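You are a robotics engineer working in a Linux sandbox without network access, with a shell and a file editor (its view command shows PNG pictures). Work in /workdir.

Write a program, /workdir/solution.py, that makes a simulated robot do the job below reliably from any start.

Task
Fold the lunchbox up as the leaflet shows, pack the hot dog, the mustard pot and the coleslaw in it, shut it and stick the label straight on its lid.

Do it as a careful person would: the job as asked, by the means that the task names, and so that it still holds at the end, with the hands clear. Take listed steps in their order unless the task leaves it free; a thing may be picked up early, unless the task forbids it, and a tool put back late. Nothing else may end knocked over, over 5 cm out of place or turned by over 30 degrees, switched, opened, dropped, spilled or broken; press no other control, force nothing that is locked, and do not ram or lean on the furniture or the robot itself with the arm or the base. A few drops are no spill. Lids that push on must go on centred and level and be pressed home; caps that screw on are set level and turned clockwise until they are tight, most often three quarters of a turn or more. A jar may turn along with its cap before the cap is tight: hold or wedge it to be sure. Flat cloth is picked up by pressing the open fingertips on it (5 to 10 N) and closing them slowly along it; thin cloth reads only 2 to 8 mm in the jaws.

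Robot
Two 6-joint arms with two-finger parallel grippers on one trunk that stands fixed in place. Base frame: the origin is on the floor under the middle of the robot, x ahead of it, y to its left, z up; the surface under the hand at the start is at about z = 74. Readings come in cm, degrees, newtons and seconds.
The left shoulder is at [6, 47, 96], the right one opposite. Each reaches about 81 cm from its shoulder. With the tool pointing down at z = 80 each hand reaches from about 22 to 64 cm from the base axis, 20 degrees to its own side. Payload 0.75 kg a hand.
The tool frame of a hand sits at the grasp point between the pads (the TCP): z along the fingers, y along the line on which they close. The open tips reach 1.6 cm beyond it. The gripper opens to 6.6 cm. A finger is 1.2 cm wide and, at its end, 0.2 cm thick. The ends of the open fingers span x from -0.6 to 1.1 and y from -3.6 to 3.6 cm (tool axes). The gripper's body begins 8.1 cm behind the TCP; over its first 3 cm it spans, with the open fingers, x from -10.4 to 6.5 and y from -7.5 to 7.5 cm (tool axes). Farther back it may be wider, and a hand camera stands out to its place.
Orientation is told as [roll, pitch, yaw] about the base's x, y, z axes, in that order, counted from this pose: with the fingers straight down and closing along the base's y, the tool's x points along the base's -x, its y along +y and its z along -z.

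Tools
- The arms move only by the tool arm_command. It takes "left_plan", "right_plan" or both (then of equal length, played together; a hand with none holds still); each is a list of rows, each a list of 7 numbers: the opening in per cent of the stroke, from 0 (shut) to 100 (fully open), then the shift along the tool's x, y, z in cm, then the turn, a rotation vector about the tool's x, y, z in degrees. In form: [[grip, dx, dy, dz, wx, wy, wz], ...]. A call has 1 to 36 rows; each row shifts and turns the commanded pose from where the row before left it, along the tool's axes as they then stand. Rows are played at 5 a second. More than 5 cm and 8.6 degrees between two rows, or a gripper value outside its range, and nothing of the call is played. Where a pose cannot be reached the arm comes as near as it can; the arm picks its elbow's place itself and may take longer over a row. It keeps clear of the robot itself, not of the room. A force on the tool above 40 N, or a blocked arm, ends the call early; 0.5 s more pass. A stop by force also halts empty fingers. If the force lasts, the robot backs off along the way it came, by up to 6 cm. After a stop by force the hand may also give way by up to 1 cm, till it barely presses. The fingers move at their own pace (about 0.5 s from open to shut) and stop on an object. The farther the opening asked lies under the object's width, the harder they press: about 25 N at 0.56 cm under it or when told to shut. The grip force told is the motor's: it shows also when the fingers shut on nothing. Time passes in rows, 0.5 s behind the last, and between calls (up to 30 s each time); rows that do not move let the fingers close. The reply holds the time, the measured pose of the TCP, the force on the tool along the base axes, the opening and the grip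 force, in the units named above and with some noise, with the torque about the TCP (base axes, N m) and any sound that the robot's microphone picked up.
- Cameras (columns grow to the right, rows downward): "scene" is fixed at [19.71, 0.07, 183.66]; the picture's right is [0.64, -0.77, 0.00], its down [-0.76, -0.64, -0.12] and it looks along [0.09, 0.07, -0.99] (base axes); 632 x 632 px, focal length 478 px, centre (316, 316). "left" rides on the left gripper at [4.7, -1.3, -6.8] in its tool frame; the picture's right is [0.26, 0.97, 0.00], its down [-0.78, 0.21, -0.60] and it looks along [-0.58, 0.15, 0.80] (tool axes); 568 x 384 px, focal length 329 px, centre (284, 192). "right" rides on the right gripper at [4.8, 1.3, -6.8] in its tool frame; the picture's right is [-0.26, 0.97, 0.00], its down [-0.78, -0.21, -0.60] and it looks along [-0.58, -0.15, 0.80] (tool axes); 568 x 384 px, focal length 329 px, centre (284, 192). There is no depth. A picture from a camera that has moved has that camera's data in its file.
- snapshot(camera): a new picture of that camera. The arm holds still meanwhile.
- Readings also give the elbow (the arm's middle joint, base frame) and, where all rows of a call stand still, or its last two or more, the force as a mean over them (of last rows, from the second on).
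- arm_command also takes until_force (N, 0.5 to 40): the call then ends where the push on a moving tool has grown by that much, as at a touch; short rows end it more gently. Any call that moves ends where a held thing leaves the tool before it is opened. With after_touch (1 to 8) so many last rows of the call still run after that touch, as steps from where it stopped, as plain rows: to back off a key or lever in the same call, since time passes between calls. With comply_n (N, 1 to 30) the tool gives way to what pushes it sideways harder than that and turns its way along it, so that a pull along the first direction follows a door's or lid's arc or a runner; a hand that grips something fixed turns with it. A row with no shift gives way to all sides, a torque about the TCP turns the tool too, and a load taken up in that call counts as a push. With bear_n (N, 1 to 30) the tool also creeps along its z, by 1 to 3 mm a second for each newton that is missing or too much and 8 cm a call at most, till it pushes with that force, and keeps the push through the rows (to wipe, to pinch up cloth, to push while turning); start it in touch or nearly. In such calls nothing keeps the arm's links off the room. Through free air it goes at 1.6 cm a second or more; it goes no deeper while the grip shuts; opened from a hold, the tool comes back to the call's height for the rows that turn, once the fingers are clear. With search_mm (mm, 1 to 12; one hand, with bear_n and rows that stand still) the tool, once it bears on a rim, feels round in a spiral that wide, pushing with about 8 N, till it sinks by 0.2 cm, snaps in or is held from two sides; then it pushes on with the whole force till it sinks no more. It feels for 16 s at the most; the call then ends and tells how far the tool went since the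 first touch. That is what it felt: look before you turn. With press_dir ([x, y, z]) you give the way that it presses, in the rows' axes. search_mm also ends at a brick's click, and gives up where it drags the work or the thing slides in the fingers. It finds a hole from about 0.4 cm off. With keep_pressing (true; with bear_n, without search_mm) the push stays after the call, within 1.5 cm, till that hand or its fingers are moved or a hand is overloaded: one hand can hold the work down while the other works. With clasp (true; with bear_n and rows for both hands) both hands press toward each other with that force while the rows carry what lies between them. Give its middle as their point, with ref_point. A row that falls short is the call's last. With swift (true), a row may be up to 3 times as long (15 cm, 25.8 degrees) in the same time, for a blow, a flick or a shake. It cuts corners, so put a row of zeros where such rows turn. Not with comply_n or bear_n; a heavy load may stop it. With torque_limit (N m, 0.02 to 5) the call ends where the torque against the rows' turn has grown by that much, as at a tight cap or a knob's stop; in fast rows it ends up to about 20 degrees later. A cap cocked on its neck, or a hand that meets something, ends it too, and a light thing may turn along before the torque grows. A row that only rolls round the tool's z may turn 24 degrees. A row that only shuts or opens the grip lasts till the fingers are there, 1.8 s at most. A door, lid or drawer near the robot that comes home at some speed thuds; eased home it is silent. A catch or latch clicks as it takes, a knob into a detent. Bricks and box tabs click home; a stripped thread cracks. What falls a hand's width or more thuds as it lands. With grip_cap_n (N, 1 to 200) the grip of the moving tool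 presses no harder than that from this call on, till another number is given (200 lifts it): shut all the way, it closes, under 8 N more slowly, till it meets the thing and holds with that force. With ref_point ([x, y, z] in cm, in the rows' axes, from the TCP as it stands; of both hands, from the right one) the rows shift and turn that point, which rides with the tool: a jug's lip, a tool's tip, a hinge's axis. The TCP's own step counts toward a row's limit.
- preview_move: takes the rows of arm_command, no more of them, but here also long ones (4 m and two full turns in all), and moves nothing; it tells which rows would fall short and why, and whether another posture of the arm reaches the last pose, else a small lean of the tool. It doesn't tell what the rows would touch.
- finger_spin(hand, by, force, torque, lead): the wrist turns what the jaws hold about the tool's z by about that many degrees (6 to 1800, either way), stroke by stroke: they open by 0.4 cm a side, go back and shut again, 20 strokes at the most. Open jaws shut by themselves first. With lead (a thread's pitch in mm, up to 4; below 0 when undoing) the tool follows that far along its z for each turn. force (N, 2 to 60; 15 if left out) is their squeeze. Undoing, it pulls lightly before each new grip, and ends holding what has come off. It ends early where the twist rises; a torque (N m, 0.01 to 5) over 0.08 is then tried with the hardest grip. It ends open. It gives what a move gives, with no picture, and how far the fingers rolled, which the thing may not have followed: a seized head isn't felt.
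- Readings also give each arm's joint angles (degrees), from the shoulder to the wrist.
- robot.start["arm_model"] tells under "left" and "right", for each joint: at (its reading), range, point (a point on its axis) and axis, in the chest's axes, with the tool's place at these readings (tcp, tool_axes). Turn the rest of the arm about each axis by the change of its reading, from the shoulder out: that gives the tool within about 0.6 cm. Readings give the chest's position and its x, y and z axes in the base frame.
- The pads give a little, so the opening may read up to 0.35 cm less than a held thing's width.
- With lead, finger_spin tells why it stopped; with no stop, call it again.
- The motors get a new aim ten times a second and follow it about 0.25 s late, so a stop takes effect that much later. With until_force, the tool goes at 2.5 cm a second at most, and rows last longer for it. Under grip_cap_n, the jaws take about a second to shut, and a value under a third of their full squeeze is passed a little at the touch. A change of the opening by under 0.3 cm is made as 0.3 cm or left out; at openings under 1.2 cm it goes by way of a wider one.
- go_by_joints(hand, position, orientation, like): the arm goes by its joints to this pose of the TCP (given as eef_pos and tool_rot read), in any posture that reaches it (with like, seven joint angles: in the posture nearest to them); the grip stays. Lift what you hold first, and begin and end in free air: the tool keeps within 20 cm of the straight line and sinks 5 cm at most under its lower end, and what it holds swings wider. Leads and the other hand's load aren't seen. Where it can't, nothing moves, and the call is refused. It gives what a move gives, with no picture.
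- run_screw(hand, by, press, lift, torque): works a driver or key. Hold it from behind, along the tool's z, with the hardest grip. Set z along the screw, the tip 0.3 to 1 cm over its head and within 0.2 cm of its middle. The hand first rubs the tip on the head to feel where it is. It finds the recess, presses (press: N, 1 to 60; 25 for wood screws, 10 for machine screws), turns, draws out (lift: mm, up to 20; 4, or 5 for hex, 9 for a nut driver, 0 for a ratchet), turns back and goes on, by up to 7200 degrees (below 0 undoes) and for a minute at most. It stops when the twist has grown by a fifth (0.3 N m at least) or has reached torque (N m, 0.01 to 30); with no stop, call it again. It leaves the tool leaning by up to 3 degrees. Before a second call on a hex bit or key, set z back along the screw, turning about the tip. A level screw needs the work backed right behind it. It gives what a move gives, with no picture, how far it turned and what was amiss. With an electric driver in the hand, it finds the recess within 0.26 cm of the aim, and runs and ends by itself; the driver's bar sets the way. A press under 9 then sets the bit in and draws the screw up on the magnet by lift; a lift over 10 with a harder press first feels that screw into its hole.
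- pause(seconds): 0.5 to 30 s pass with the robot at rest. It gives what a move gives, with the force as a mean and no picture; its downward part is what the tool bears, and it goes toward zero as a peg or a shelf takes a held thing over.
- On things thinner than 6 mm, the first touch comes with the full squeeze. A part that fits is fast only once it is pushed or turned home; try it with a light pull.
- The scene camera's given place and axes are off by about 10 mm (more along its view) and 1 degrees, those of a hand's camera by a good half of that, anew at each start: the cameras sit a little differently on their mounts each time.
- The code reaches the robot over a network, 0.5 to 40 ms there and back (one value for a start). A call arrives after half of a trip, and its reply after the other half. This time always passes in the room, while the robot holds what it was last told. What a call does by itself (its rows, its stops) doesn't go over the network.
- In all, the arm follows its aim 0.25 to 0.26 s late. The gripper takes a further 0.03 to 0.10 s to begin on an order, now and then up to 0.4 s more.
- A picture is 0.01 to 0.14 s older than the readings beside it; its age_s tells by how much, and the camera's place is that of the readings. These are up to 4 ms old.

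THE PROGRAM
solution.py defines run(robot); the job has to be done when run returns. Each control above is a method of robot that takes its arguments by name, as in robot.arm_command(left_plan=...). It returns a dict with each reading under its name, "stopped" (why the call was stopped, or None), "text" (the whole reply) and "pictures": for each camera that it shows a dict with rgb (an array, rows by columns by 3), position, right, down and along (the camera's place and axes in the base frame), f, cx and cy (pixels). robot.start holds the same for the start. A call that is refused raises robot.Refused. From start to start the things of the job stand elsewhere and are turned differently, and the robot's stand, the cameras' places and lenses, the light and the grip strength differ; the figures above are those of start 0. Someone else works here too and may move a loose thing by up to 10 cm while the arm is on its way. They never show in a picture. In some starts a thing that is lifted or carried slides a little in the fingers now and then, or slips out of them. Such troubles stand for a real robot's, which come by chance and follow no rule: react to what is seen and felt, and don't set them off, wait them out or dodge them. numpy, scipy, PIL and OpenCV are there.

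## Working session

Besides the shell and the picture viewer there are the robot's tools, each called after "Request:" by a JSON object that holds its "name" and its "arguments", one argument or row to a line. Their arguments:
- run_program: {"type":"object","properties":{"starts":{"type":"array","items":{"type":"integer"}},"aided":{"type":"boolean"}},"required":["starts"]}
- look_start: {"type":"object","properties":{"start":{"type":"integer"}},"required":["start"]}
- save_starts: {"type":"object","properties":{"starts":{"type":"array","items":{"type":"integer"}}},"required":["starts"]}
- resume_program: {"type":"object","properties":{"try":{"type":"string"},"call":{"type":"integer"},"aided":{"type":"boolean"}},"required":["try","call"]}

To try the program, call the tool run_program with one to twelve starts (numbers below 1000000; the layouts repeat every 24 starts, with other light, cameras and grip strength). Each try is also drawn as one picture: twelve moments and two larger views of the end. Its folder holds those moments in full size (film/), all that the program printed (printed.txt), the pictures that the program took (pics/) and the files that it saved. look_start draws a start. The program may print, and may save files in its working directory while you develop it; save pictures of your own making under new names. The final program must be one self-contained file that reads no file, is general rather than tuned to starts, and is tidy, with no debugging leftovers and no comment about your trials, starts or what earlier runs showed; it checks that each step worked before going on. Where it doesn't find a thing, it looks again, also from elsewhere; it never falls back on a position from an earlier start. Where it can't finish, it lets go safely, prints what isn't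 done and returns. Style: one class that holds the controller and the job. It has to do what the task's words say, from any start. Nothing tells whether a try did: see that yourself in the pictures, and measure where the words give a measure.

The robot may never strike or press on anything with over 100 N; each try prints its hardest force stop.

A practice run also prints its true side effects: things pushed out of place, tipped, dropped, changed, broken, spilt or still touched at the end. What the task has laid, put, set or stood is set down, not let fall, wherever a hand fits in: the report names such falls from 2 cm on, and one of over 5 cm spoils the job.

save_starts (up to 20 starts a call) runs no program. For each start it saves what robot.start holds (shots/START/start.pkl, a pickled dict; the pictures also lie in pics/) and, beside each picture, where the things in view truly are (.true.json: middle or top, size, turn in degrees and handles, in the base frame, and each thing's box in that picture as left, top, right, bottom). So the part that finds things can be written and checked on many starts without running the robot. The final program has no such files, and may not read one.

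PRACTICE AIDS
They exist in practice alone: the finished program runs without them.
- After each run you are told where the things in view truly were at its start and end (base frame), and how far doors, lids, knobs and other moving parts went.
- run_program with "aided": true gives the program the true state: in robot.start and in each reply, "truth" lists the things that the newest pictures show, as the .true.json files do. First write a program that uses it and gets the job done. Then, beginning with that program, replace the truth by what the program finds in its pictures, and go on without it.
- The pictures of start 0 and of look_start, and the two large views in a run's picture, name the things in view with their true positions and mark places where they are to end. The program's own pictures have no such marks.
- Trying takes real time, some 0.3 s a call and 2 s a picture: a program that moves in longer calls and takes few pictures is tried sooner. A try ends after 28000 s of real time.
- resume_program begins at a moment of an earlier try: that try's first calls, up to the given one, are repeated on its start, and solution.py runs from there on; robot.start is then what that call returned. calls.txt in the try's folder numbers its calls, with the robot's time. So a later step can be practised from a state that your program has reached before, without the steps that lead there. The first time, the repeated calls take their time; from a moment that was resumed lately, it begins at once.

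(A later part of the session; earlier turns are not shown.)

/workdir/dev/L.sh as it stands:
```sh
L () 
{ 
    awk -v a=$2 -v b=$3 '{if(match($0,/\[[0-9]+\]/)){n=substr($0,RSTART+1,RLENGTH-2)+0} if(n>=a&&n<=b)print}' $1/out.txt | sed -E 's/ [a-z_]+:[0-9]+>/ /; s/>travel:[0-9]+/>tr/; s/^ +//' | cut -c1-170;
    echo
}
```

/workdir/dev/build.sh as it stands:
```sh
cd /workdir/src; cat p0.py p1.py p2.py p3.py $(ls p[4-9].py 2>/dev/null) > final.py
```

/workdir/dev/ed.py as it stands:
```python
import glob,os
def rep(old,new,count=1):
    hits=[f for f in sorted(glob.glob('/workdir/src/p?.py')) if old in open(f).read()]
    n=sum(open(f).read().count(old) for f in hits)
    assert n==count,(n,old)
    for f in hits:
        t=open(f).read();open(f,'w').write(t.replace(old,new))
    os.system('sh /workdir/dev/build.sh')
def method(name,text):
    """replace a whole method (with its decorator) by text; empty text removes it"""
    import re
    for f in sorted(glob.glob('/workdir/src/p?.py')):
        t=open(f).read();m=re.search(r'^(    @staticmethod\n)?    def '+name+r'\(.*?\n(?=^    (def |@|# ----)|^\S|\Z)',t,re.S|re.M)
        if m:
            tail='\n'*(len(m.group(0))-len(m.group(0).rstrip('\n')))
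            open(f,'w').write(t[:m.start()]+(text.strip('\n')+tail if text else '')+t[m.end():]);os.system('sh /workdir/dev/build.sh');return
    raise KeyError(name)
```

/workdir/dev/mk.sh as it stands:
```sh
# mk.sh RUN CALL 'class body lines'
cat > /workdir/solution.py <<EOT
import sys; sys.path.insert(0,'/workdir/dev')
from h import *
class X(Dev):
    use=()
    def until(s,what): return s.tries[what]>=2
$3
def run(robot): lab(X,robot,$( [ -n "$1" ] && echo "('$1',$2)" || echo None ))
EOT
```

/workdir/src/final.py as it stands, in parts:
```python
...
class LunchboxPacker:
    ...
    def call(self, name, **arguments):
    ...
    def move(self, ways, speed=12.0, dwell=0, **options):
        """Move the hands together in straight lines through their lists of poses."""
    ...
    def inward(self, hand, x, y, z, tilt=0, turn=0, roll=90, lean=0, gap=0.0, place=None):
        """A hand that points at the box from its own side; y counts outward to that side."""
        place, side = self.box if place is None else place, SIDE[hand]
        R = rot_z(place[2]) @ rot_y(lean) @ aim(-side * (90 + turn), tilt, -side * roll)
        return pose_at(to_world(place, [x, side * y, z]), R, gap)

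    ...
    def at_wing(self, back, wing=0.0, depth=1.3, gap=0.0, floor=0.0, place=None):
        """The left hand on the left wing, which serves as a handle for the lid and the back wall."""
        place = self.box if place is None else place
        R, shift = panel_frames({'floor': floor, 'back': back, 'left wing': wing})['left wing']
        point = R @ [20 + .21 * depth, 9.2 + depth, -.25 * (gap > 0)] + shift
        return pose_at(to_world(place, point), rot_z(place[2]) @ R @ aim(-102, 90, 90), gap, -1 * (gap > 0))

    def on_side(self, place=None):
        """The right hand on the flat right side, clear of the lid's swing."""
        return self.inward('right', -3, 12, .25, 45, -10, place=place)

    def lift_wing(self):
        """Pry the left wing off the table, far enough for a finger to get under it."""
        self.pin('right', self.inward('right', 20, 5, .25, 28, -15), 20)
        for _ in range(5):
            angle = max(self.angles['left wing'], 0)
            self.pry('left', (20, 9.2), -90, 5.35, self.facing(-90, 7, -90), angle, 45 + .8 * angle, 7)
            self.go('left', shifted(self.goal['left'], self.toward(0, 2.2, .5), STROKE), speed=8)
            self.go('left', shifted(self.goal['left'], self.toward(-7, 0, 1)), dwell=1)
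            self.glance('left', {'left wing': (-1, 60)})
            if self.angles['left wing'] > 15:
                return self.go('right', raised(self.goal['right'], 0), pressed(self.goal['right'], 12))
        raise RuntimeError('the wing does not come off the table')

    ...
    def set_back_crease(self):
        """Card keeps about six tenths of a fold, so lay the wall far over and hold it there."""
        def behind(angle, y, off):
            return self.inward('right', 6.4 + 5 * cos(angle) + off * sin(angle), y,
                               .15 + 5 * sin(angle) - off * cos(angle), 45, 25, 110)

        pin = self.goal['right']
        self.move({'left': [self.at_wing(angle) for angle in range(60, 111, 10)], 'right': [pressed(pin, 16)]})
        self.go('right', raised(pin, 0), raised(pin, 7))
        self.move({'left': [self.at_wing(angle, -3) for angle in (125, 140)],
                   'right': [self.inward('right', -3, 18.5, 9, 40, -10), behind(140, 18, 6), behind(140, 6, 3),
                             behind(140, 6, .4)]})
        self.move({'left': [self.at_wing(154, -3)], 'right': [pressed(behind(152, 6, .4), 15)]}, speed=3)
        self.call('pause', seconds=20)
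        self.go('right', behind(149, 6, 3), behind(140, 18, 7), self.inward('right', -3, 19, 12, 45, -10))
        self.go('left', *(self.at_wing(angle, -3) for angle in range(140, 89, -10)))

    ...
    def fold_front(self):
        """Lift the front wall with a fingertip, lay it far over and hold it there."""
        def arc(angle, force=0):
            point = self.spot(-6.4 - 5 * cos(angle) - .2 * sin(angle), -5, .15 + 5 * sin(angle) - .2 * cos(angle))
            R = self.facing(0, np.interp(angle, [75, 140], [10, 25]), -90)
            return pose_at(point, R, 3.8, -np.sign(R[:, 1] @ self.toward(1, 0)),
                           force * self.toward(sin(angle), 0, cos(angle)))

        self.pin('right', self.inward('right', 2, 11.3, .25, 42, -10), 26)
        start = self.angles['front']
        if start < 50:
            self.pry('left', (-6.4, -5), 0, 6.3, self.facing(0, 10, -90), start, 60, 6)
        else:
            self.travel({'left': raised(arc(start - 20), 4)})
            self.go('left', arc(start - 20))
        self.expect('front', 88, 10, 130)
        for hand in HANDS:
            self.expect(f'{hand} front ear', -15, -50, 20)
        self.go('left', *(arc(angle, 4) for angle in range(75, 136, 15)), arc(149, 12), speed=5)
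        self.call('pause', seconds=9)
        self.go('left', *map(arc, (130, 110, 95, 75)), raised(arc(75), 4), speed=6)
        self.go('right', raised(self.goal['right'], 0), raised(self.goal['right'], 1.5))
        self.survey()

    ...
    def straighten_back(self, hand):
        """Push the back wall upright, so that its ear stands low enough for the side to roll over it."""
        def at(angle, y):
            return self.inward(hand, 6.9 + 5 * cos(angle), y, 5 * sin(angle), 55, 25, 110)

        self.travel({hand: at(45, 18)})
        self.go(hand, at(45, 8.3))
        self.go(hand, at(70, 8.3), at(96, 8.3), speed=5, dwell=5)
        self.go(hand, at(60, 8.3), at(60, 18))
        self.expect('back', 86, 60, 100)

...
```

Request:
{"name": "resume_program", "arguments": {
  "try": "098_start6",
  "call": 87,
  "aided": true
}}

```text
start 6: the program ran to its end; ended at 286 s after 134 calls; force stops 2, the hardest at 47 N; side effects: none; picture: runs/103_start6/film.png
truly, at the start (base frame, cm): lunchbox middle [30.9, 14.9, 74.2], turned -94.0 degrees; hot dog middle [38.7, 40.9, 76.0], turned -126.0 degrees; lunchbox inside top [31.3, 14.9, 74.3], turned -94.0 degrees; mustard pot middle [52.1, 29.2, 75.5], turned 105.0 degrees; coleslaw middle [53.6, 40.9, 75.7], turned 58.0 degrees; label middle [33.7, -33.0, 81.5], turned -98.0 degrees; lunchbox right outer wall middle [30.1, 1.4, 74.2], turned to 0.0 degrees (shut 90.0, open 0.0); lunchbox right wall top middle [29.9, -2.0, 74.2], turned to -0.0 degrees (shut 90.0, open 0.0); lunchbox right front ear middle [20.7, 2.7, 74.2], turned to -0.0 degrees (shut 90.0, open 0.0); lunchbox right inner wall middle [29.7, -5.5, 74.2], turned to -0.0 degrees (shut 90.0, open 0.0); lunchbox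 right back ear middle [39.5, 1.5, 74.1], turned to 0.0 degrees (shut 90.0, open 0.0); lunchbox front wall middle [21.4, 15.5, 74.2], turned to -0.0 degrees (shut 90.0, open 0.0); lunchbox back wall middle [40.4, 14.3, 74.2], turned to 0.0 degrees (shut 90.0, open 0.0); lunchbox right lid wing middle [49.2, 2.2, 74.2], turned to 0.0 degrees (shut 90.0, open 0.0); lunchbox lid middle [49.8, 13.8, 74.2], turned to -0.0 degrees (shut 90.0, open 0.0); lunchbox left inner wall middle [32.1, 35.3, 74.2], turned to -0.0 degrees (shut 90.0, open 0.0)
truly, at the end (base frame, cm): lunchbox middle [29.8, 3.8, 74.2], turned -100.0 degrees; hot dog middle [36.2, 46.3, 75.8], turned -180.0 degrees; lunchbox inside top [30.2, 3.8, 74.3], turned -100.0 degrees; mustard pot middle [50.2, 46.5, 75.3], turned 108.0 degrees; coleslaw middle [57.8, 46.6, 75.7], turned 58.0 degrees; label middle [33.7, -33.0, 81.5], turned -98.0 degrees; lunchbox right back ear middle [36.8, -10.5, 74.2], turned to 0.4 degrees (shut 90.0, open 0.0); lunchbox back wall middle [39.2, 2.2, 74.2], turned to -0.0 degrees (shut 90.0, open 0.0); lunchbox right outer wall middle [27.4, -9.4, 74.2], turned to -0.7 degrees (shut 90.0, open 0.0); lunchbox right wall top middle [26.8, -12.9, 74.2], turned to 0.7 degrees (shut 90.0, open 0.0); lunchbox right inner wall middle [26.2, -16.3, 74.2], turned to 0.6 degrees (shut 90.0, open 0.0); lunchbox right lid wing middle [46.5, -10.9, 74.2], turned to 0.3 degrees (shut 90.0, open 0.0); lunchbox front wall middle [20.4, 5.5, 74.2], turned to 0.1 degrees (shut 90.0, open 0.0); lunchbox lid middle [48.4, 0.5, 74.2], turned to 0.0 degrees (shut 90.0, open 0.0); lunchbox right front ear middle [18.3, -7.2, 74.2], turned to 0.1 degrees (shut 90.0, open 0.0); lunchbox left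 back ear middle [41.3, 14.9, 74.2], turned to 1.0 degrees (shut 90.0, open 0.0)
truly, parts that move: lunchbox right outer wall turns from 90 (shut) to 0 (open) degrees: 0 at the start, -1.7 to 20.4 on the way, -0.7 at the end; lunchbox right wall top turns from 90 (shut) to 0 (open) degrees: -0 at the start, -2.6 to 0.8 on the way, 0.7 at the end; lunchbox right front ear turns from 90 (shut) to 0 (open) degrees: -0 at the start, -0 to 0.4 on the way, 0.1 at the end; lunchbox right inner wall turns from 90 (shut) to 0 (open) degrees: -0 at the start, -2.5 to 0.6 on the way, 0.6 at the end; lunchbox right back ear turns from 90 (shut) to 0 (open) degrees: 0 at the start, 0 to 0.5 on the way, 0.4 at the end; lunchbox front wall turns from 90 (shut) to 0 (open) degrees: -0 at the start, -0.5 to 0.1 on the way, 0.1 at the end; lunchbox back wall turns from 90 (shut) to 0 (open) degrees: 0 at the start, -0.5 to 0.8 on the way, -0 at the end; lunchbox right lid wing turns from 90 (shut) to 0 (open) degrees: 0 at the start, 0 to 0.3 on the way, 0.3 at the end
@@ 45 90 12 z 0.18 F 17.6 lifted 1.1
@@ 45 90 12 stopped in row 6 (left hand): the force on the tool passed its limit a
@@ 25 90 12 z 0.14 F 7.7 lifted 0.1
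@@ 25 90 16 z 0.12 F 13.7 lifted 0.1
@@ 25 90 20 z 0.11 F 18.0 lifted 0.1
@@ 25 90 24 z 0.12 F 19.3 lifted 0.1
@@ 25 90 28 z 0.11 F 22.2 lifted 0.1
@@ 8 90 12 z 0.60 F 15.3 lifted 0.1
@@ 8 90 16 z 0.10 F 15.1 lifted 0.1
@@ 8 90 20 z 0.10 F 23.2 lifted 0.1
@@ 8 90 24 z 0.10 F 27.5 lifted 0.1
@@ 8 90 28 z 0.08 F 30.6 lifted 0.1
@@ 60 90 12 stopped in row 3 (right hand): the force on the tool passed its limit 
@@ 35 45 12 z 0.38 F 10.3 lifted 0.1
@@ 35 45 16 z 0.36 F 12.8 lifted 0.1
@@ 35 45 20 z 0.36 F 14.9 lifted 0.1
@@ 35 45 24 z 0.34 F 19.9 lifted 0.1
@@ 35 45 28 z 0.35 F 20.2 lifted 0.1
@@ 45 110 12 z 0.35 F 12.2 lifted 0.1
@@ 45 110 16 z 0.33 F 17.3 lifted 0.1
@@ 45 110 20 z 0.31 F 18.4 lifted 0.1
@@ 45 110 24 z 0.23 F 21.4 lifted 2.3
@@   flat 0.0
@@ 45 75 12 z 0.33 F 8.1 lifted 0.0
@@ 45 75 16 z 0.30 F 14.0 lifted 0.0
@@ 45 75 20 z 0.29 F 17.0 lifted 0.0
@@ 45 75 24 z 0.26 F 24.6 lifted 0.0
@@ 45 75 28 z 0.27 F 26.4 lifted 0.0
```

```bash
cd /workdir/runs; . ../dev/L.sh; L 098_start5 199 258; L 098_start7 208 219; L 098_start8 219 230; grep -n "def roll_side" ../src/final.py
```

```text
* fit[199] q0.42 true(38.9 4.3 0.0) err(0.0 0.3 -0.3) B=77(-5) Lid=0(+6) lFE=83 lBE=84
## [199] 376s lock the left side
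[200] 378.9 hold_box:1356>shift_box:1366 R(-6.2 -4.3 4.0) e(1 -1 -0) F(3 4 5) g0.20
[201] 379.7 hold_box:1357>survey:931>tr L(-5.5 12.7 26.0) e(2 -0 0) F(-7 6 -2) g6.60
* fit[203] q0.41 true(39.1 3.7 0.5) err(-0.0 0.1 -0.8) 
[204] 381.2 raise_side:1414 R(-6.2 -4.2 7.4) e(1 -1 -1) F(-2 -2 -8) g0.20
[205] 383.4 raise_side:1415>tr L(-1.1 23.1 9.4) e(0 0 0) F(3 0 4) g6.60
[206] 385.3 raise_side:1416 L(-1.0 19.7 3.3) e(1 1 -1) F(-7 4 5) g6.60
[207] 387.7 raise_side:1418 L(-0.9 19.7 4.5) e(1 -0 -2) F(-8 1 4) g6.60 R(-6.2 -4.2 3.8) e(1 -1 -2) F(2 4 23) g0.22
[208] 393.0 raise_side:1419 L(-0.8 8.3 13.2) e(2 -0 -0) F(-8 6 3) g6.60
[209] 395.0 raise_side:1421 L(-1.0 20.1 12.6) e(0 0 0) F(9 -3 -6) g6.60
[210] 395.7 fold_side:1485 R(-6.2 -4.3 3.8) e(1 -2 -2) F(1 3 24) g0.22
[211] 398.1 straighten_back:1428>tr L(10.6 18.1 3.6) e(1 1 0) F(-14 2 4) g0.00
[212] 399.7 straighten_back:1429 L(10.5 8.3 3.4) e(0 0 -1) F(-16 6 5) g0.00
[213] 402.4 straighten_back:1430 L(6.7 8.4 5.2) e(4 1 2) F(16 -5 -6) g0.00
[214] 404.4 straighten_back:1431 L(9.4 18.0 4.3) e(0 0 0) F(15 -3 -8) g0.00
[215] 406.6 roll_side:1454>tr L(-0.9 24.4 5.8) e(1 -0 1) F(8 0 -9) g4.61
[216] 407.7 roll_side:1455 L(-1.0 19.9 3.7) e(0 0 -0) F(-7 3 6) g4.61
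[217] 410.4 roll_side:1456 L(-0.7 12.0 7.9) e(3 2 -2) F(-9 7 4) g4.56
[218] 414.1 roll_side:1464 L(-0.5 9.2 5.3) e(5 -4 7) F(-5 4 16) g3.76
[219] 417.3 roll_side:1465 L(0.2 8.2 5.7) e(12 -6 33) F(4 -5 6) g3.50
!! stopped in row 14 (left hand): the force on the tool passed its limit at 40 N (the readings are from after the stop); the commanded pose is now the measured one
While trying to lock the left side: stopped in row 14 (left hand): the force on the tool passed its limit at 40 N (the readings are from after the stop); the commanded po
## [219] 417s lock the left side
[220] 418.6 grip:491 R(-6.1 -4.4 3.8) e(-0 0 0) F(1 3 0) g3.01
[221] 423.5 travel:596 L(-9.6 40.2 24.1) e(-3 1 1) F(9 -1 2) g6.60 R(-8.9 -47.8 24.3) e(-0 1 3) F(10 1 3) g6.41
[224] 428.2 travel:596 L(-5.7 12.7 26.1) e(-0 -0 1) F(-7 5 -2) g6.60 R(-5.6 -12.7 26.1) e(1 -0 1) F(-9 -9 -4) g6.41
* fit[227] q0.36 true(39.1 2.7 0.6) err(0.0 -0.1 -0.4) Lid~-0(+6) lO=51(-5) lT=21(+6) lI=50 lW~53(-39) B=71
[228] 433.1 hold_box:1352>tr R(-6.4 -4.0 8.9) e(-0 -0 -1) F(2 3 4) g5.03
[229] 434.5 hold_box:1353 R(-6.5 -4.0 4.0) e(-1 -0 -0) F(3 4 4) g5.03
[230] 436.0 hold_box:1354>pinch:1043>grip:491 R(-6.5 -4.0 3.9) e(-1 -0 -1) F(1 2 7) g0.22
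[231] 437.8 hold_box:1356>shift_box:1366 R(-6.5 -4.1 3.9) e(-1 -1 -1) F(1 0 4) g0.20
[232] 438.5 hold_box:1357>survey:931>tr L(-5.7 12.7 26.0) e(-0 -0 0) F(10 -7 2) g6.60
* fit[234] q0.36 true(38.8 4.0 -0.2) err(0.1 0.1 0.2) Lid~-0(+6)
[235] 440.2 fold_side:1485 R(-6.4 -4.1 3.9) e(-1 -0 -1) F(6 7 27) g0.20
[236] 442.8 straighten_back:1428>tr L(10.3 18.2 3.6) e(-1 2 1) F(-16 2 4) g0.00
[237] 444.3 straighten_back:1429 L(10.4 8.3 3.4) e(-0 0 -1) F(-16 7 5) g0.00
[238] 447.1 straighten_back:1430 L(6.7 8.5 5.2) e(3 2 2) F(18 -4 -7) g0.00
[239] 449.0 straighten_back:1431 L(9.3 18.1 4.4) e(-1 1 0) F(14 -3 -8) g0.00
[240] 451.0 roll_side:1454>tr L(-1.0 17.0 4.9) e(0 1 -1) F(-8 3 5) g6.58
[241] 451.9 roll_side:1455 L(-0.9 12.5 5.0) e(1 2 0) F(-7 5 7) g6.59
[242] 453.5 roll_side:1456 L(-0.9 8.8 7.3) e(1 1 -0) F(-9 6 5) g6.59
[243] 456.8 roll_side:1464 L(-1.0 9.6 4.5) e(0 -0 -1) F(-5 3 12) g3.71
[244] 460.2 roll_side:1465 L(-0.9 8.8 2.7) e(2 -0 2) F(-6 9 4) g3.20
[245] 461.3 press_tabs:1472 L(-1.0 8.7 0.9) e(0 -1 1) F(-6 9 4) g3.20
[246] 463.3 press_tabs:1473 L(-1.2 9.9 0.8) e(-2 -1 -2) F(8 -14 -10) g0.94
[247] 465.2 press_tabs:1475 L(-1.2 9.9 0.4) e(-2 -1 -1) F(-8 7 21) g0.94
[248] 468.1 press_tabs:1478 L(-1.3 10.0 0.7) e(-3 -0 -7) F(9 -15 -8) g0.84
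[249] 470.5 press_tabs:1475 L(-1.3 9.9 0.4) e(-3 -1 -1) F(-2 -5 31) g0.84
[250] 473.9 press_tabs:1478 L(-1.3 10.0 0.8) e(-3 0 -6) F(9 -15 -9) g0.84
[251] 475.8 press_tabs:1475 L(-1.3 10.0 0.4) e(-3 -0 -1) F(-1 -4 24) g0.89
[252] 478.7 press_tabs:1478 L(-1.0 9.9 1.4) e(0 -1 -0) F(8 -12 -7) g0.83
[253] 481.1 press_tabs:1475 L(-1.0 9.9 0.7) e(0 -1 2) F(1 -4 34) g0.83
[254] 484.4 press_tabs:1478 L(-1.3 10.0 0.8) e(-3 -0 -6) F(8 -16 -7) g0.84
[255] 486.6 press_tabs:1479 L(-0.9 10.1 9.0) e(1 1 1) F(-1 3 -7) g3.04
[256] 489.5 survey:931>tr L(-5.7 12.8 26.0) e(-1 1 0) F(7 -6 0) g6.60
* fit[258] q0.41 true(38.6 4.0 0.2) err(0.1 -0.0 0.6) B=83 Lid=-1(+5) lI=72(+6)
## [258] 490s lock the left side
## end [258] 490s real 506s

[208] 388.4 raise_side:1421 L(-1.2 19.8 12.4) e(-2 -3 -1) F(9 -3 -6) g6.59
[209] 389.1 fold_side:1485 R(-6.8 -4.0 3.7) e(-3 -1 -3) F(3 6 24) g0.20
[210] 391.5 straighten_back:1428>tr L(10.4 17.8 3.6) e(0 -2 0) F(-13 2 6) g0.00
[211] 393.0 straighten_back:1429 L(10.2 8.1 3.4) e(-2 -2 -1) F(-16 5 6) g0.00
[212] 395.8 straighten_back:1430 L(6.3 8.2 5.0) e(-1 -1 0) F(15 -4 -7) g0.00
[213] 397.7 straighten_back:1431 L(9.1 17.9 4.2) e(-3 -1 -1) F(13 -3 -8) g0.00
[214] 399.9 roll_side:1454>tr L(-1.0 24.2 5.6) e(0 -2 -1) F(7 0 -8) g4.60
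[215] 401.0 roll_side:1455 L(-1.0 19.8 3.6) e(-0 -1 -0) F(-7 2 7) g4.60
[216] 403.5 roll_side:1456 L(-1.0 11.9 7.8) e(0 1 -3) F(-9 8 6) g4.58
[217] 407.3 roll_side:1464 L(-0.5 9.4 5.8) e(5 -2 12) F(-13 17 30) g3.65
[218] 410.6 roll_side:1465 L(0.3 8.4 5.5) e(13 -4 30) F(3 -4 6) g3.61
!! stopped in row 14 (left hand): the force on the tool passed its limit at 40 N (the readings are from after the stop); the commanded pose is now the measured one
While trying to lock the left side: stopped in row 14 (left hand): the force on the tool passed its limit at 40 N (the readings are from after the stop); the commanded po
## [218] 411s lock the left side
[219] 411.9 grip:491 R(-6.7 -4.1 3.7) e(-0 1 -0) F(1 0 -1) g3.00

[219] 404.4 raise_side:1421 L(-1.1 20.1 12.6) e(-1 -1 0) F(9 -3 -6) g6.58
[220] 405.1 fold_side:1485 R(-6.0 -4.1 4.0) e(-1 -1 0) F(3 3 26) g0.21
[221] 407.5 straighten_back:1428>tr L(10.6 18.0 3.4) e(1 0 -1) F(-10 2 5) g0.00
[222] 409.1 straighten_back:1429 L(10.4 8.2 3.4) e(-0 -1 -2) F(-17 7 6) g0.00
[223] 411.8 straighten_back:1430 L(6.8 8.4 5.1) e(4 1 2) F(17 -5 -7) g0.00
[224] 413.7 straighten_back:1431 L(9.4 17.9 4.4) e(0 -1 0) F(15 -4 -7) g0.00
[225] 415.9 roll_side:1454>tr L(-0.9 24.3 5.7) e(1 -1 0) F(9 0 -8) g4.60
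[226] 417.0 roll_side:1455 L(-1.0 19.9 3.7) e(0 -0 -0) F(-9 2 5) g4.60
[227] 419.5 roll_side:1456 L(-0.9 11.8 7.9) e(1 0 -3) F(-7 4 4) g4.59
[228] 423.3 roll_side:1464 L(-0.6 9.2 5.4) e(4 -4 7) F(-9 6 21) g3.68
[229] 426.5 roll_side:1465 L(0.3 8.3 5.5) e(13 -5 30) F(3 -2 5) g3.50
!! stopped in row 14 (left hand): the force on the tool passed its limit at 40 N (the readings are from after the stop); the commanded pose is now the measured one
While trying to lock the left side: stopped in row 14 (left hand): the force on the tool passed its limit at 40 N (the readings are from after the stop); the commanded po
## [229] 426s lock the left side
[230] 427.8 grip:491 R(-6.1 -4.1 4.0) e(-1 1 -0) F(-1 -3 -0) g3.02

1434:    def roll_side(self, hand):
```

```bash
cd /workdir/dev; python3 - <<'EOF'
from ed import *
rep("self.inward('right', -3, 12, .25, 45, -10, place=place)","self.inward('right', -3, 12, .35, 45, -10, 68, place=place)")
rep("self.inward('right', 2, 11.3, .25, 42, -10), 26)","self.inward('right', 2, 11.3, .35, 42, -10, 70), 24)")
rep("self.inward('right', 20, 5, .25, 28, -15), 20)","self.inward('right', 20, 5, .3, 28, -15, 72), 20)")
EOF
sh mk.sh 098_start5 199 "    watch=('roll_side',);cams=('right','left','scene');shown=2;every=1
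    def until(s,what): return s.D.n>200
    def see(s,tag,cams=None):
        if int(tag[:4])>1460: return super().see(tag,cams)"
```

```text
(no output)
```

Request:
{"name": "resume_program", "arguments": {
  "try": "098_start5",
  "call": 199,
  "aided": true
}}

```text
start 5: the program ran to its end; ended at 432 s after 66 calls; force stops 1, the hardest at 40 N; side effects: lunch box front is still touched; lunch box left side is still touched; lunch box left inner is still touched; picture: runs/104_start5/film.png
truly, at the start (base frame, cm): lunchbox middle [28.4, 3.4, 74.1], turned -85.0 degrees; hot dog middle [28.0, 33.9, 75.8], turned -180.0 degrees; lunchbox inside top [28.8, 3.4, 74.3], turned -85.0 degrees; mustard pot middle [44.0, 47.1, 75.3], turned 131.0 degrees; coleslaw middle [42.8, 35.3, 75.7], turned 57.0 degrees; label middle [31.0, -33.8, 81.5], turned -111.0 degrees; lunchbox right outer wall middle [29.6, -10.1, 74.1], turned to 0.0 degrees (shut 90.0, open 0.0); lunchbox front wall middle [18.9, 2.6, 74.1], turned to 0.0 degrees (shut 90.0, open 0.0); lunchbox back wall middle [37.9, 4.2, 74.1], turned to -0.0 degrees (shut 90.0, open 0.0); lunchbox right wall top middle [29.9, -13.5, 74.1], turned to 0.0 degrees (shut 90.0, open 0.0); lunchbox right front ear middle [20.1, -10.2, 74.1], turned to -0.0 degrees (shut 90.0, open 0.0); lunchbox right back ear middle [38.9, -8.6, 74.1], turned to 0.0 degrees (shut 90.0, open 0.0); lunchbox left inner wall middle [26.6, 23.7, 74.1], turned to 0.0 degrees (shut 90.0, open 0.0); lunchbox right inner wall middle [30.2, -16.9, 74.1], turned to 0.0 degrees (shut 90.0, open 0.0); lunchbox left back ear middle [36.7, 17.0, 74.1], turned to 0.0 degrees (shut 90.0, open 0.0); lunchbox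 left wall top middle [26.9, 20.3, 74.1], turned to 0.0 degrees (shut 90.0, open 0.0)
truly, at the end (base frame, cm): lunchbox middle [39.5, 2.9, 74.1], turned -91.0 degrees; hot dog middle [58.5, 45.6, 75.8], turned -180.0 degrees; lunchbox inside top [39.9, 2.9, 74.3], turned -91.0 degrees; mustard pot middle [44.0, 47.1, 75.3], turned 131.0 degrees; coleslaw middle [34.8, 45.6, 75.7], turned 57.0 degrees; label middle [31.0, -33.8, 81.5], turned -111.0 degrees; lunchbox left wall top middle [39.7, 13.1, 80.8], turned to 18.5 degrees (shut 90.0, open 0.0); lunchbox left inner wall middle [39.7, 10.2, 79.7], turned to 97.8 degrees (shut 90.0, open 0.0); lunchbox left outer wall middle [39.7, 13.2, 77.3], turned to 90.6 degrees (shut 90.0, open 0.0); lunchbox front wall middle [33.1, 3.0, 77.3], turned to 88.8 degrees (shut 90.0, open 0.0); lunchbox left front ear middle [36.1, 12.5, 77.2], turned to 99.4 degrees (shut 90.0, open 0.0); lunchbox right front ear middle [35.7, -7.3, 77.2], turned to 84.0 degrees (shut 90.0, open 0.0); lunchbox left lid wing middle [48.1, 13.3, 86.8], turned to 54.3 degrees (shut 90.0, open 0.0); lunchbox right outer wall middle [39.3, -10.6, 74.2], turned to 0.5 degrees (shut 90.0, open 0.0); lunchbox back wall middle [46.9, 2.8, 77.2], turned to 72.5 degrees (shut 90.0, open 0.0); lunchbox right back ear middle [43.9, -7.5, 77.9], turned to 83.8 degrees (shut 90.0, open 0.0)
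truly, parts that move: lunchbox right outer wall turns from 90 (shut) to 0 (open) degrees: 0 at the start, 0 to 2.2 on the way, 0.5 at the end; lunchbox front wall turns from 90 (shut) to 0 (open) degrees: 0 at the start, 0 to 150 on the way, 88.8 at the end; lunchbox back wall turns from 90 (shut) to 0 (open) degrees: -0 at the start, -0 to 153.6 on the way, 72.5 at the end; lunchbox right wall top turns from 90 (shut) to 0 (open) degrees: 0 at the start, 0 to 0.4 on the way, 0.3 at the end; lunchbox right front ear turns from 90 (shut) to 0 (open) degrees: -0 at the start, -34.6 to 148.2 on the way, 84 at the end; lunchbox right back ear turns from 90 (shut) to 0 (open) degrees: 0 at the start, -50.3 to 148.2 on the way, 83.8 at the end; lunchbox left inner wall turns from 90 (shut) to 0 (open) degrees: 0 at the start, -3.2 to 97.8 on the way, 97.8 at the end; lunchbox right inner wall turns from 90 (shut) to 0 (open) degrees: 0 at the start, 0 to 0.1 on the way, 0 at the end
```

```bash
cd /workdir/runs; . ../dev/L.sh; L 104_start5 217 300
```

```text
[217] 407.7 roll_side:1456 L(-0.9 18.7 5.1) e(1 0 -1) F(9 0 -8) g4.60
[218] 408.7 roll_side:1456 L(-1.0 17.2 6.4) e(0 -0 -0) F(-3 3 -6) g4.60
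[219] 409.6 roll_side:1456 L(-0.9 15.6 7.3) e(1 0 -1) F(-3 2 -6) g4.60
[220] 410.6 roll_side:1456 L(-0.8 13.9 7.7) e(2 3 -1) F(-2 6 -6) g4.52
[221] 411.5 roll_side:1456 L(-0.8 12.0 8.0) e(2 2 -1) F(-8 8 5) g4.58
[222] 412.2 roll_side:1464 L(-0.8 11.0 8.0) e(2 2 -0) F(-9 9 7) g4.58
% 1464.0 0.1 -0.3 0.0 lFE=90 lBE=91 lO=90 lT=5 lI=2 lW=91 B=70
[226] 413.3 roll_side:1464 L(-0.7 10.1 7.7) e(3 0 3) F(-9 10 10) g4.36
% 1464.1 0.1 -0.3 0.0 lT=13 lI=9 lW=109
[230] 414.3 roll_side:1464 L(-0.6 9.6 7.1) e(4 -0 4) F(-8 6 9) g4.15
% 1464.2 0.1 -0.3 0.0 lBE=93 lT=23 lI=12 lW=55
[234] 415.3 roll_side:1464 L(-0.6 9.4 6.6) e(4 -2 5) F(-7 6 10) g3.86
% 1464.3 0.1 -0.3 0.0 lT=36
[238] 416.8 roll_side:1464 L(-0.6 9.3 6.2) e(4 -4 6) F(-5 1 10) g3.58
% 1464.4 0.1 -0.3 0.0 lBE=98 lT=46
[242] 417.8 roll_side:1464 L(-0.6 9.2 6.0) e(4 -4 9) F(-9 6 13) g3.64
% 1464.5 0.1 -0.3 0.0 lI=16
[246] 420.6 roll_side:1464 L(-0.6 9.2 5.3) e(4 -4 7) F(-6 3 18) g3.76
% 1464.6 0.1 -0.3 0.0 lBE=95 lT=36 lI=57
[250] 423.4 roll_side:1465 L(-0.2 8.2 5.7) e(5 -4 10) F(0 3 2) g4.40
% 1465.0 0.1 -0.3 0.0 lI=62
[254] 426.0 roll_side:1465 L(-0.1 8.4 5.5) e(6 -3 13) F(-4 2 3) g3.52
!! stopped in row 1 (left hand): the held thing left the tool; the commanded pose is now the measured one
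[257] 428.3 roll_side:1465 L(-0.2 8.4 5.5) e(5 -3 13) F(6 -3 1) g3.86
% 1465.1 0.2 -0.4 -0.3 lT=26 lI=82
[261] 430.0 roll_side:1465 L(-0.1 8.3 5.4) e(7 -6 17) F(-10 14 20) g3.49
% 1465.2 0.2 -0.4 -0.3 lFE=100 lT=20 lI=94
[265] 431.9 roll_side:1465 L(0.3 8.0 5.5) e(13 -8 30) F(3 -4 6) g3.62
!! stopped in row 4 (left hand): the force on the tool passed its limit at 40 N (the readings are from after the stop); the commanded pose is now the measured one
While trying to lock the left side: stopped in row 4 (left hand): the force on the tool passed its limit at 40 N (the readings are from after the stop); the commanded pos
## [265] 432s lock the left side
## end [265] 432s real 100s
```

View /workdir/v/see.png

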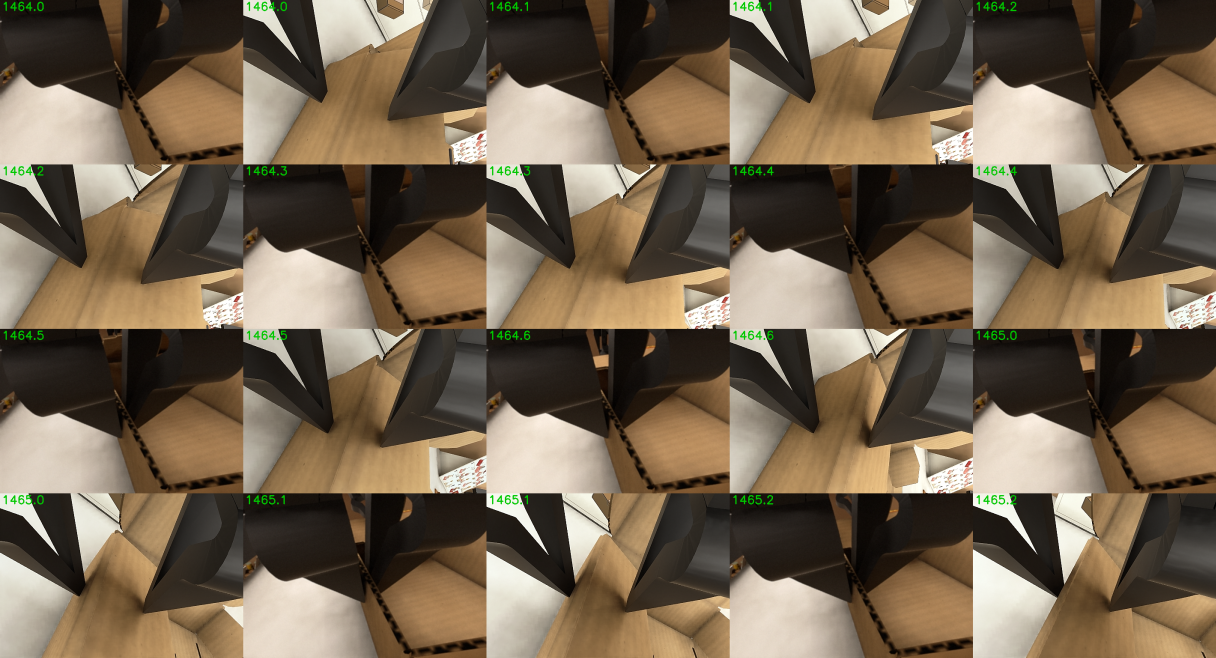

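```bash
cd /workdir/dev; sh mk.sh 098_start5 199 "    watch=('roll_side','raise_side','straighten_back');cams=('scene',);shown=1;every=2
    def until(s,what): return s.D.n>200
    def see(s,tag,cams=None):
        if int(tag[:4])>1460: raise Stop
        return super().see(tag,cams)"
```

```text
(no output)
```

Request:
{"name": "resume_program", "arguments": {
  "try": "098_start5",
  "call": 199,
  "aided": true
}}

```text
start 5: the program ran to its end; ended at 416 s after 41 calls; force stops 0; side effects: lunch box front is still touched; lunch box left inner is still touched; picture: runs/105_start5/film.png
truly, at the start (base frame, cm): lunchbox middle [28.4, 3.4, 74.1], turned -85.0 degrees; hot dog middle [28.0, 33.9, 75.8], turned -180.0 degrees; lunchbox inside top [28.8, 3.4, 74.3], turned -85.0 degrees; mustard pot middle [44.0, 47.1, 75.3], turned 131.0 degrees; coleslaw middle [42.8, 35.3, 75.7], turned 57.0 degrees; label middle [31.0, -33.8, 81.5], turned -111.0 degrees; lunchbox right outer wall middle [29.6, -10.1, 74.1], turned to 0.0 degrees (shut 90.0, open 0.0); lunchbox front wall middle [18.9, 2.6, 74.1], turned to 0.0 degrees (shut 90.0, open 0.0); lunchbox back wall middle [37.9, 4.2, 74.1], turned to -0.0 degrees (shut 90.0, open 0.0); lunchbox right wall top middle [29.9, -13.5, 74.1], turned to 0.0 degrees (shut 90.0, open 0.0); lunchbox right front ear middle [20.1, -10.2, 74.1], turned to -0.0 degrees (shut 90.0, open 0.0); lunchbox right back ear middle [38.9, -8.6, 74.1], turned to 0.0 degrees (shut 90.0, open 0.0); lunchbox left inner wall middle [26.6, 23.7, 74.1], turned to 0.0 degrees (shut 90.0, open 0.0); lunchbox right inner wall middle [30.2, -16.9, 74.1], turned to 0.0 degrees (shut 90.0, open 0.0); lunchbox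 left back ear middle [36.7, 17.0, 74.1], turned to 0.0 degrees (shut 90.0, open 0.0); lunchbox left wall top middle [26.9, 20.3, 74.1], turned to 0.0 degrees (shut 90.0, open 0.0)
truly, at the end (base frame, cm): lunchbox middle [39.3, 3.2, 74.1], turned -90.0 degrees; hot dog middle [58.5, 45.6, 75.8], turned -180.0 degrees; lunchbox inside top [39.7, 3.2, 74.3], turned -90.0 degrees; mustard pot middle [44.0, 47.1, 75.3], turned 131.0 degrees; label middle [31.0, -33.8, 81.5], turned -111.0 degrees; lunchbox left wall top middle [39.3, 13.4, 80.8], turned to 12.7 degrees (shut 90.0, open 0.0); lunchbox left inner wall middle [39.3, 12.2, 84.0], turned to 9.1 degrees (shut 90.0, open 0.0); lunchbox front wall middle [32.9, 3.2, 77.3], turned to 88.8 degrees (shut 90.0, open 0.0); lunchbox left outer wall middle [39.3, 13.5, 77.3], turned to 90.4 degrees (shut 90.0, open 0.0); lunchbox left front ear middle [35.7, 13.2, 77.2], turned to 90.1 degrees (shut 90.0, open 0.0); lunchbox right front ear middle [35.7, -7.1, 77.2], turned to 84.1 degrees (shut 90.0, open 0.0); lunchbox left back ear middle [44.1, 13.1, 78.0], turned to 91.8 degrees (shut 90.0, open 0.0); lunchbox left lid wing middle [48.1, 11.7, 86.8], turned to 108.6 degrees (shut 90.0, open 0.0); lunchbox right outer wall middle [39.4, -10.3, 74.2], turned to 0.6 degrees (shut 90.0, open 0.0); lunchbox right back ear middle [44.2, -7.1, 78.0], turned to 83.8 degrees (shut 90.0, open 0.0); lunchbox back wall middle [46.8, 3.2, 77.1], turned to 69.3 degrees (shut 90.0, open 0.0)
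truly, parts that move: lunchbox right outer wall turns from 90 (shut) to 0 (open) degrees: 0 at the start, 0 to 0.9 on the way, 0.6 at the end; lunchbox front wall turns from 90 (shut) to 0 (open) degrees: 0 at the start, 0 to 91.3 on the way, 88.8 at the end; lunchbox back wall turns from 90 (shut) to 0 (open) degrees: -0 at the start, -0 to 92.1 on the way, 69.3 at the end; lunchbox right wall top turns from 90 (shut) to 0 (open) degrees: 0 at the start, 0 to 0.3 on the way, 0.3 at the end; lunchbox right front ear turns from 90 (shut) to 0 (open) degrees: -0 at the start, -0 to 84.1 on the way, 84.1 at the end; lunchbox right back ear turns from 90 (shut) to 0 (open) degrees: 0 at the start, 0 to 83.9 on the way, 83.8 at the end; lunchbox left inner wall turns from 90 (shut) to 0 (open) degrees: 0 at the start, -3 to 9.1 on the way, 9.1 at the end; lunchbox right inner wall turns from 90 (shut) to 0 (open) degrees: 0 at the start, 0 to 0 on the way, 0 at the end
```

```bash
cd /workdir/runs; . ../dev/L.sh; L 105_start5 203 300
```

```text
* fit[203] q0.39 true(39.1 3.7 0.7) err(-0.0 0.1 -0.4) 
[204] 380.3 raise_side:1414 R(-6.3 -4.2 7.4) e(1 -1 -1) F(-1 -2 -7) g0.20
% 1414.0 -0.2 -0.1 0.5 F=74 B=77 Lid=0
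[206] 382.6 raise_side:1415>tr L(-1.2 23.1 9.4) e(-0 0 0) F(3 -0 4) g6.60
[207] 384.5 raise_side:1416 L(-1.1 19.7 3.3) e(1 1 -1) F(-7 4 4) g6.60
% 1416.0 0.0 -0.0 0.3 B=61
[209] 387.0 raise_side:1418 L(-1.0 19.8 4.5) e(0 0 -1) F(-9 0 4) g6.60 R(-6.2 -4.2 3.8) e(2 -1 -2) F(7 8 26) g0.22
% 1418.0 0.1 -0.1 0.2 F=89 B=78 lO=9 lT=4 lI=4
[211] 388.5 raise_side:1419 L(-1.0 18.5 8.4) e(-0 -0 -1) F(-3 -0 -8) g6.60
% 1419.0 0.1 -0.1 0.2 lO=24 lT=8 lI=7 lW=10
[213] 389.9 raise_side:1419 L(-0.9 15.9 11.4) e(1 2 -0) F(-2 2 -7) g6.60
% 1419.2 0.1 -0.1 0.2 lFE=86 lO=43
[215] 391.4 raise_side:1419 L(-0.9 12.3 13.1) e(1 2 1) F(-4 4 -2) g6.60
% 1419.4 0.1 -0.2 0.2 lO=64
[217] 394.5 raise_side:1419 L(-0.8 8.3 13.2) e(2 -1 -0) F(-8 6 3) g6.60
% 1419.6 0.1 -0.2 0.3 lFE=89 lO=85
[219] 396.1 raise_side:1421 L(-1.0 16.7 11.0) e(-0 -1 -1) F(2 -1 3) g6.60
% 1421.0 0.1 -0.2 0.3 lFE=86 lO=44 lT=2 lI=2
[221] 397.2 raise_side:1421 L(-1.0 20.1 12.5) e(0 -1 -1) F(10 -2 -6) g6.60
% 1421.2 0.1 -0.2 0.4 
[223] 398.1 fold_side:1485 R(-6.2 -4.2 3.8) e(1 -2 -2) F(4 6 24) g0.22
[224] 400.7 straighten_back:1428>tr L(10.4 18.0 3.5) e(-0 0 0) F(-15 2 4) g0.00
[225] 402.3 straighten_back:1429 L(10.4 8.3 3.4) e(-0 -0 -2) F(-16 8 6) g0.00
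% 1429.0 0.1 -0.2 0.2 
[227] 405.2 straighten_back:1430 L(6.7 8.4 5.2) e(3 1 2) F(16 -5 -7) g0.00
% 1430.0 0.1 -0.2 0.2 B=92 lO=40
[229] 407.3 straighten_back:1431 L(9.4 18.0 4.3) e(0 -0 -0) F(15 -4 -8) g0.00
% 1431.0 0.1 -0.2 0.2 
[231] 409.6 roll_side:1454>tr L(-0.8 24.4 5.8) e(2 -0 2) F(9 1 -8) g4.58
[232] 410.7 roll_side:1455 L(-1.0 20.0 3.7) e(-0 1 -0) F(-8 2 6) g4.58
% 1455.0 0.1 -0.2 0.2 
[234] 412.2 roll_side:1456 L(-0.9 17.2 6.4) e(1 0 0) F(-4 3 -6) g4.58
% 1456.0 0.1 -0.2 0.3 lO=56
[236] 413.6 roll_side:1456 L(-0.8 14.0 7.8) e(2 3 -1) F(-5 6 -7) g4.51
% 1456.2 0.1 -0.2 0.2 lFE=89 lO=78 lT=-2 lI=-3 lW=41 B=78
[238] 414.7 roll_side:1456 L(-0.8 12.1 8.1) e(2 3 -1) F(-8 8 5) g4.57
% 1456.4 0.2 -0.3 -0.0 lBE=89 lO=88 lW=72 B=70
[240] 416.3 roll_side:1464 L(-0.6 10.2 7.7) e(4 1 3) F(-9 9 11) g4.34
## end [240] 416s real 65s
```

View /workdir/v/see.png

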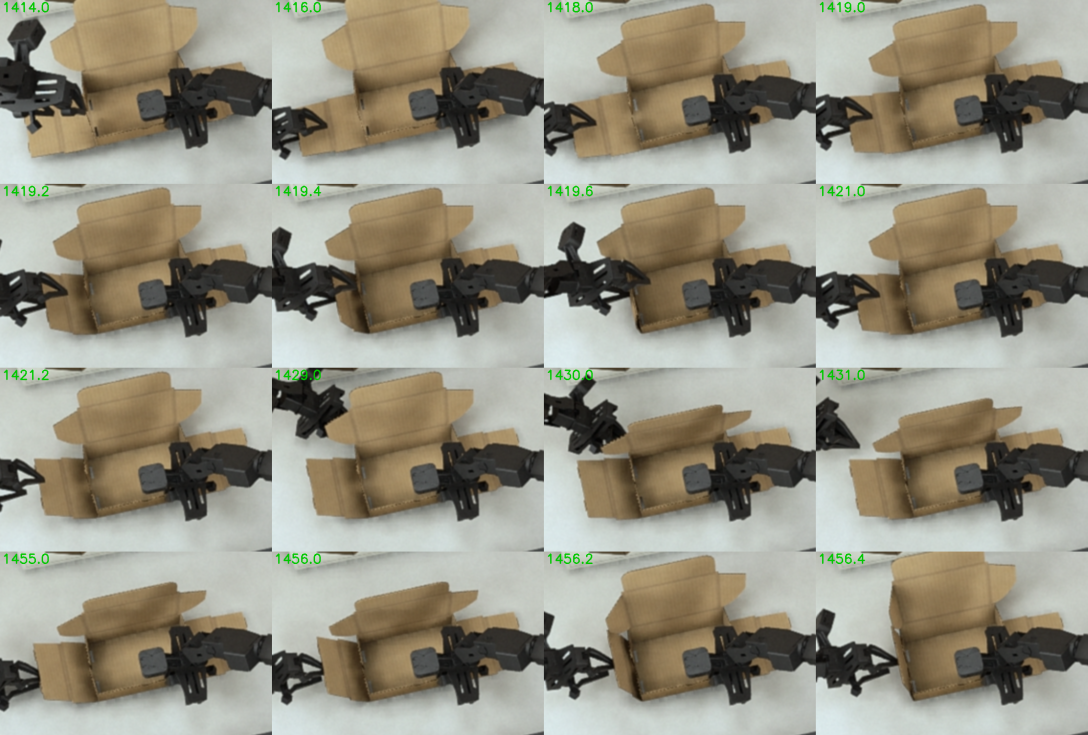

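```bash
cd /workdir/dev; python3 - <<'EOF'
from ed import *
rep("self.move({'left': [self.at_wing(154, -3)], 'right'","self.move({'left': [self.at_wing(154, -3), self.at_wing(154, -18)], 'right'")
rep("""        self.call('pause', seconds=20)
""","""        self.call('pause', seconds=20)
        self.go('left', self.at_wing(154, -3))
""")
rep("at(70, 8.3), at(96, 8.3)","at(70, 8.3), at(92, 8.3)")
EOF
sh mk.sh 098_start5 219 "    cams=('left','scene');shown=1
    def press_tabs(s,hand):
        def tip(y,z,tilt,gap,push=0): return shifted(s.at_side(hand,y,z,tilt,gap,-1),push=s.toward(0,SIDE[hand]*push,-push))
        def at(y,z,tilt,gap,push=0,down=0):
            p=s.inward(hand,-1,y,z,tilt,lean=-18);return pose_at(p.p,p.R,gap,-SIDE[hand],s.toward(0,SIDE[hand]*push,-down))
        s.D.told={k:0 for k in s.angles};s.see('start')
        for push in (4,8,14):
            s.go(hand,at(9.0,3,-7,2.4),speed=4);s.see('up')
            s.go(hand,at(9.5,3,-7,1.8,push),speed=4);s.see('in')
            s.go(hand,at(9.5,2,-7,1.8,push,push),speed=2);s.see('mid')
            s.go(hand,at(9.5,.7,-7,1.8,push,push),speed=2);s.see('down')
            if s.clicks>=2: break
        raise Stop"
```

```text
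(no output)
```

Request:
{"name": "resume_program", "arguments": {
  "try": "098_start5",
  "call": 219,
  "aided": true
}}

```text
start 5: the program ran to its end; ended at 465 s after 37 calls; force stops 2, the hardest at 40 N; side effects: lunch box front is still touched; lunch box left side is still touched; lunch box left inner is still touched; picture: runs/106_start5/film.png
truly, at the start (base frame, cm): lunchbox middle [28.4, 3.4, 74.1], turned -85.0 degrees; hot dog middle [28.0, 33.9, 75.8], turned -180.0 degrees; lunchbox inside top [28.8, 3.4, 74.3], turned -85.0 degrees; mustard pot middle [44.0, 47.1, 75.3], turned 131.0 degrees; coleslaw middle [42.8, 35.3, 75.7], turned 57.0 degrees; label middle [31.0, -33.8, 81.5], turned -111.0 degrees; lunchbox right outer wall middle [29.6, -10.1, 74.1], turned to 0.0 degrees (shut 90.0, open 0.0); lunchbox front wall middle [18.9, 2.6, 74.1], turned to 0.0 degrees (shut 90.0, open 0.0); lunchbox back wall middle [37.9, 4.2, 74.1], turned to -0.0 degrees (shut 90.0, open 0.0); lunchbox right wall top middle [29.9, -13.5, 74.1], turned to 0.0 degrees (shut 90.0, open 0.0); lunchbox right front ear middle [20.1, -10.2, 74.1], turned to -0.0 degrees (shut 90.0, open 0.0); lunchbox right back ear middle [38.9, -8.6, 74.1], turned to 0.0 degrees (shut 90.0, open 0.0); lunchbox left inner wall middle [26.6, 23.7, 74.1], turned to 0.0 degrees (shut 90.0, open 0.0); lunchbox right inner wall middle [30.2, -16.9, 74.1], turned to 0.0 degrees (shut 90.0, open 0.0); lunchbox left back ear middle [36.7, 17.0, 74.1], turned to 0.0 degrees (shut 90.0, open 0.0); lunchbox left wall top middle [26.9, 20.3, 74.1], turned to 0.0 degrees (shut 90.0, open 0.0)
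truly, at the end (base frame, cm): lunchbox middle [38.8, 3.9, 74.1], turned -89.0 degrees; hot dog middle [58.5, 45.6, 75.8], turned -180.0 degrees; lunchbox inside top [39.2, 3.9, 74.3], turned -89.0 degrees; mustard pot middle [44.0, 47.1, 75.3], turned 131.0 degrees; coleslaw middle [34.8, 45.6, 75.7], turned 57.0 degrees; label middle [31.0, -33.8, 81.5], turned -111.0 degrees; lunchbox left inner wall middle [38.6, 11.9, 78.7], turned to 110.6 degrees (shut 90.0, open 0.0); lunchbox left wall top middle [38.6, 14.1, 80.8], turned to 28.1 degrees (shut 90.0, open 0.0); lunchbox front wall middle [32.3, 3.8, 77.3], turned to 88.7 degrees (shut 90.0, open 0.0); lunchbox right front ear middle [35.4, -6.4, 77.2], turned to 83.9 degrees (shut 90.0, open 0.0); lunchbox left lid wing middle [45.9, 14.7, 86.9], turned to 54.1 degrees (shut 90.0, open 0.0); lunchbox back wall middle [45.9, 4.1, 77.2], turned to 77.2 degrees (shut 90.0, open 0.0); lunchbox right outer wall middle [39.0, -9.6, 74.2], turned to 0.8 degrees (shut 90.0, open 0.0); lunchbox right back ear middle [43.3, -6.3, 77.7], turned to 83.7 degrees (shut 90.0, open 0.0); lunchbox lid middle [47.9, 4.1, 86.4], turned to 0.1 degrees (shut 90.0, open 0.0); lunchbox right wall top middle [39.1, -13.0, 74.2], turned to 0.3 degrees (shut 90.0, open 0.0)
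truly, parts that move: lunchbox right outer wall turns from 90 (shut) to 0 (open) degrees: 0 at the start, 0 to 0.9 on the way, 0.8 at the end; lunchbox front wall turns from 90 (shut) to 0 (open) degrees: 0 at the start, 0 to 92.1 on the way, 88.7 at the end; lunchbox back wall turns from 90 (shut) to 0 (open) degrees: -0 at the start, -0 to 92.1 on the way, 77.2 at the end; lunchbox right wall top turns from 90 (shut) to 0 (open) degrees: 0 at the start, 0 to 0.3 on the way, 0.3 at the end; lunchbox right front ear turns from 90 (shut) to 0 (open) degrees: -0 at the start, -0 to 84.1 on the way, 83.9 at the end; lunchbox right back ear turns from 90 (shut) to 0 (open) degrees: 0 at the start, 0 to 83.9 on the way, 83.7 at the end; lunchbox left inner wall turns from 90 (shut) to 0 (open) degrees: 0 at the start, -2.4 to 110.6 on the way, 110.6 at the end; lunchbox right inner wall turns from 90 (shut) to 0 (open) degrees: 0 at the start, 0 to 0 on the way, 0 at the end
```

```bash
cd /workdir/runs; . ../dev/L.sh; L 106_start5 238 300
```

```text
[238] 446.9 straighten_back:1431 L(7.0 8.6 5.1) e(3 3 1) F(17 -3 -6) g0.00
[239] 448.9 straighten_back:1432 L(9.3 18.0 4.4) e(-1 0 0) F(16 -3 -8) g0.00
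[240] 450.9 roll_side:1455>tr L(-1.0 17.0 5.0) e(0 1 -1) F(-9 2 5) g6.58
[241] 451.8 roll_side:1456 L(-0.8 12.6 5.2) e(2 2 2) F(-9 7 8) g6.60
[242] 453.4 roll_side:1457 L(-0.9 8.8 7.3) e(1 1 0) F(-7 7 4) g6.59
[243] 456.7 roll_side:1465 L(-0.9 9.5 4.8) e(1 -1 1) F(-6 4 14) g3.77
[244] 460.2 roll_side:1466 L(-0.3 8.3 4.4) e(7 -5 19) F(-14 19 25) g3.71
% start -0.0 -0.1 0.0 F=88 B=75 lFE=103 lBE=92 lO=91 lT=24 lI=105 lW=54 rFE=84
[247] 461.5 fold_side:1491 L(-0.6 8.7 4.6) e(5 -16 15) F(-2 -1 9) g3.64
% up -0.1 -0.0 0.3 lFE=90 lBE=89 lI=108
[250] 462.4 fold_side:1491 L(-0.9 8.9 4.6) e(2 -16 15) F(9 -25 2) g3.56
% in -0.2 0.2 1.2 
[253] 463.7 fold_side:1491 L(-0.9 9.0 4.4) e(1 -15 23) F(-7 -7 31) g3.38
% mid -0.2 0.2 1.4 lI=110
[256] 465.2 fold_side:1491 L(-0.8 9.0 4.3) e(2 -15 35) F(-1 -1 4) g3.24
!! stopped in row 4 (left hand): the force on the tool passed its limit at 40 N (the readings are from after the stop); the commanded pose is now the measured one
While trying to lock the left side: stopped in row 4 (left hand): the force on the tool passed its limit at 40 N (the readings are from after the stop); the commanded pos
## [256] 465s lock the left side
## end [256] 465s real 61s
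```

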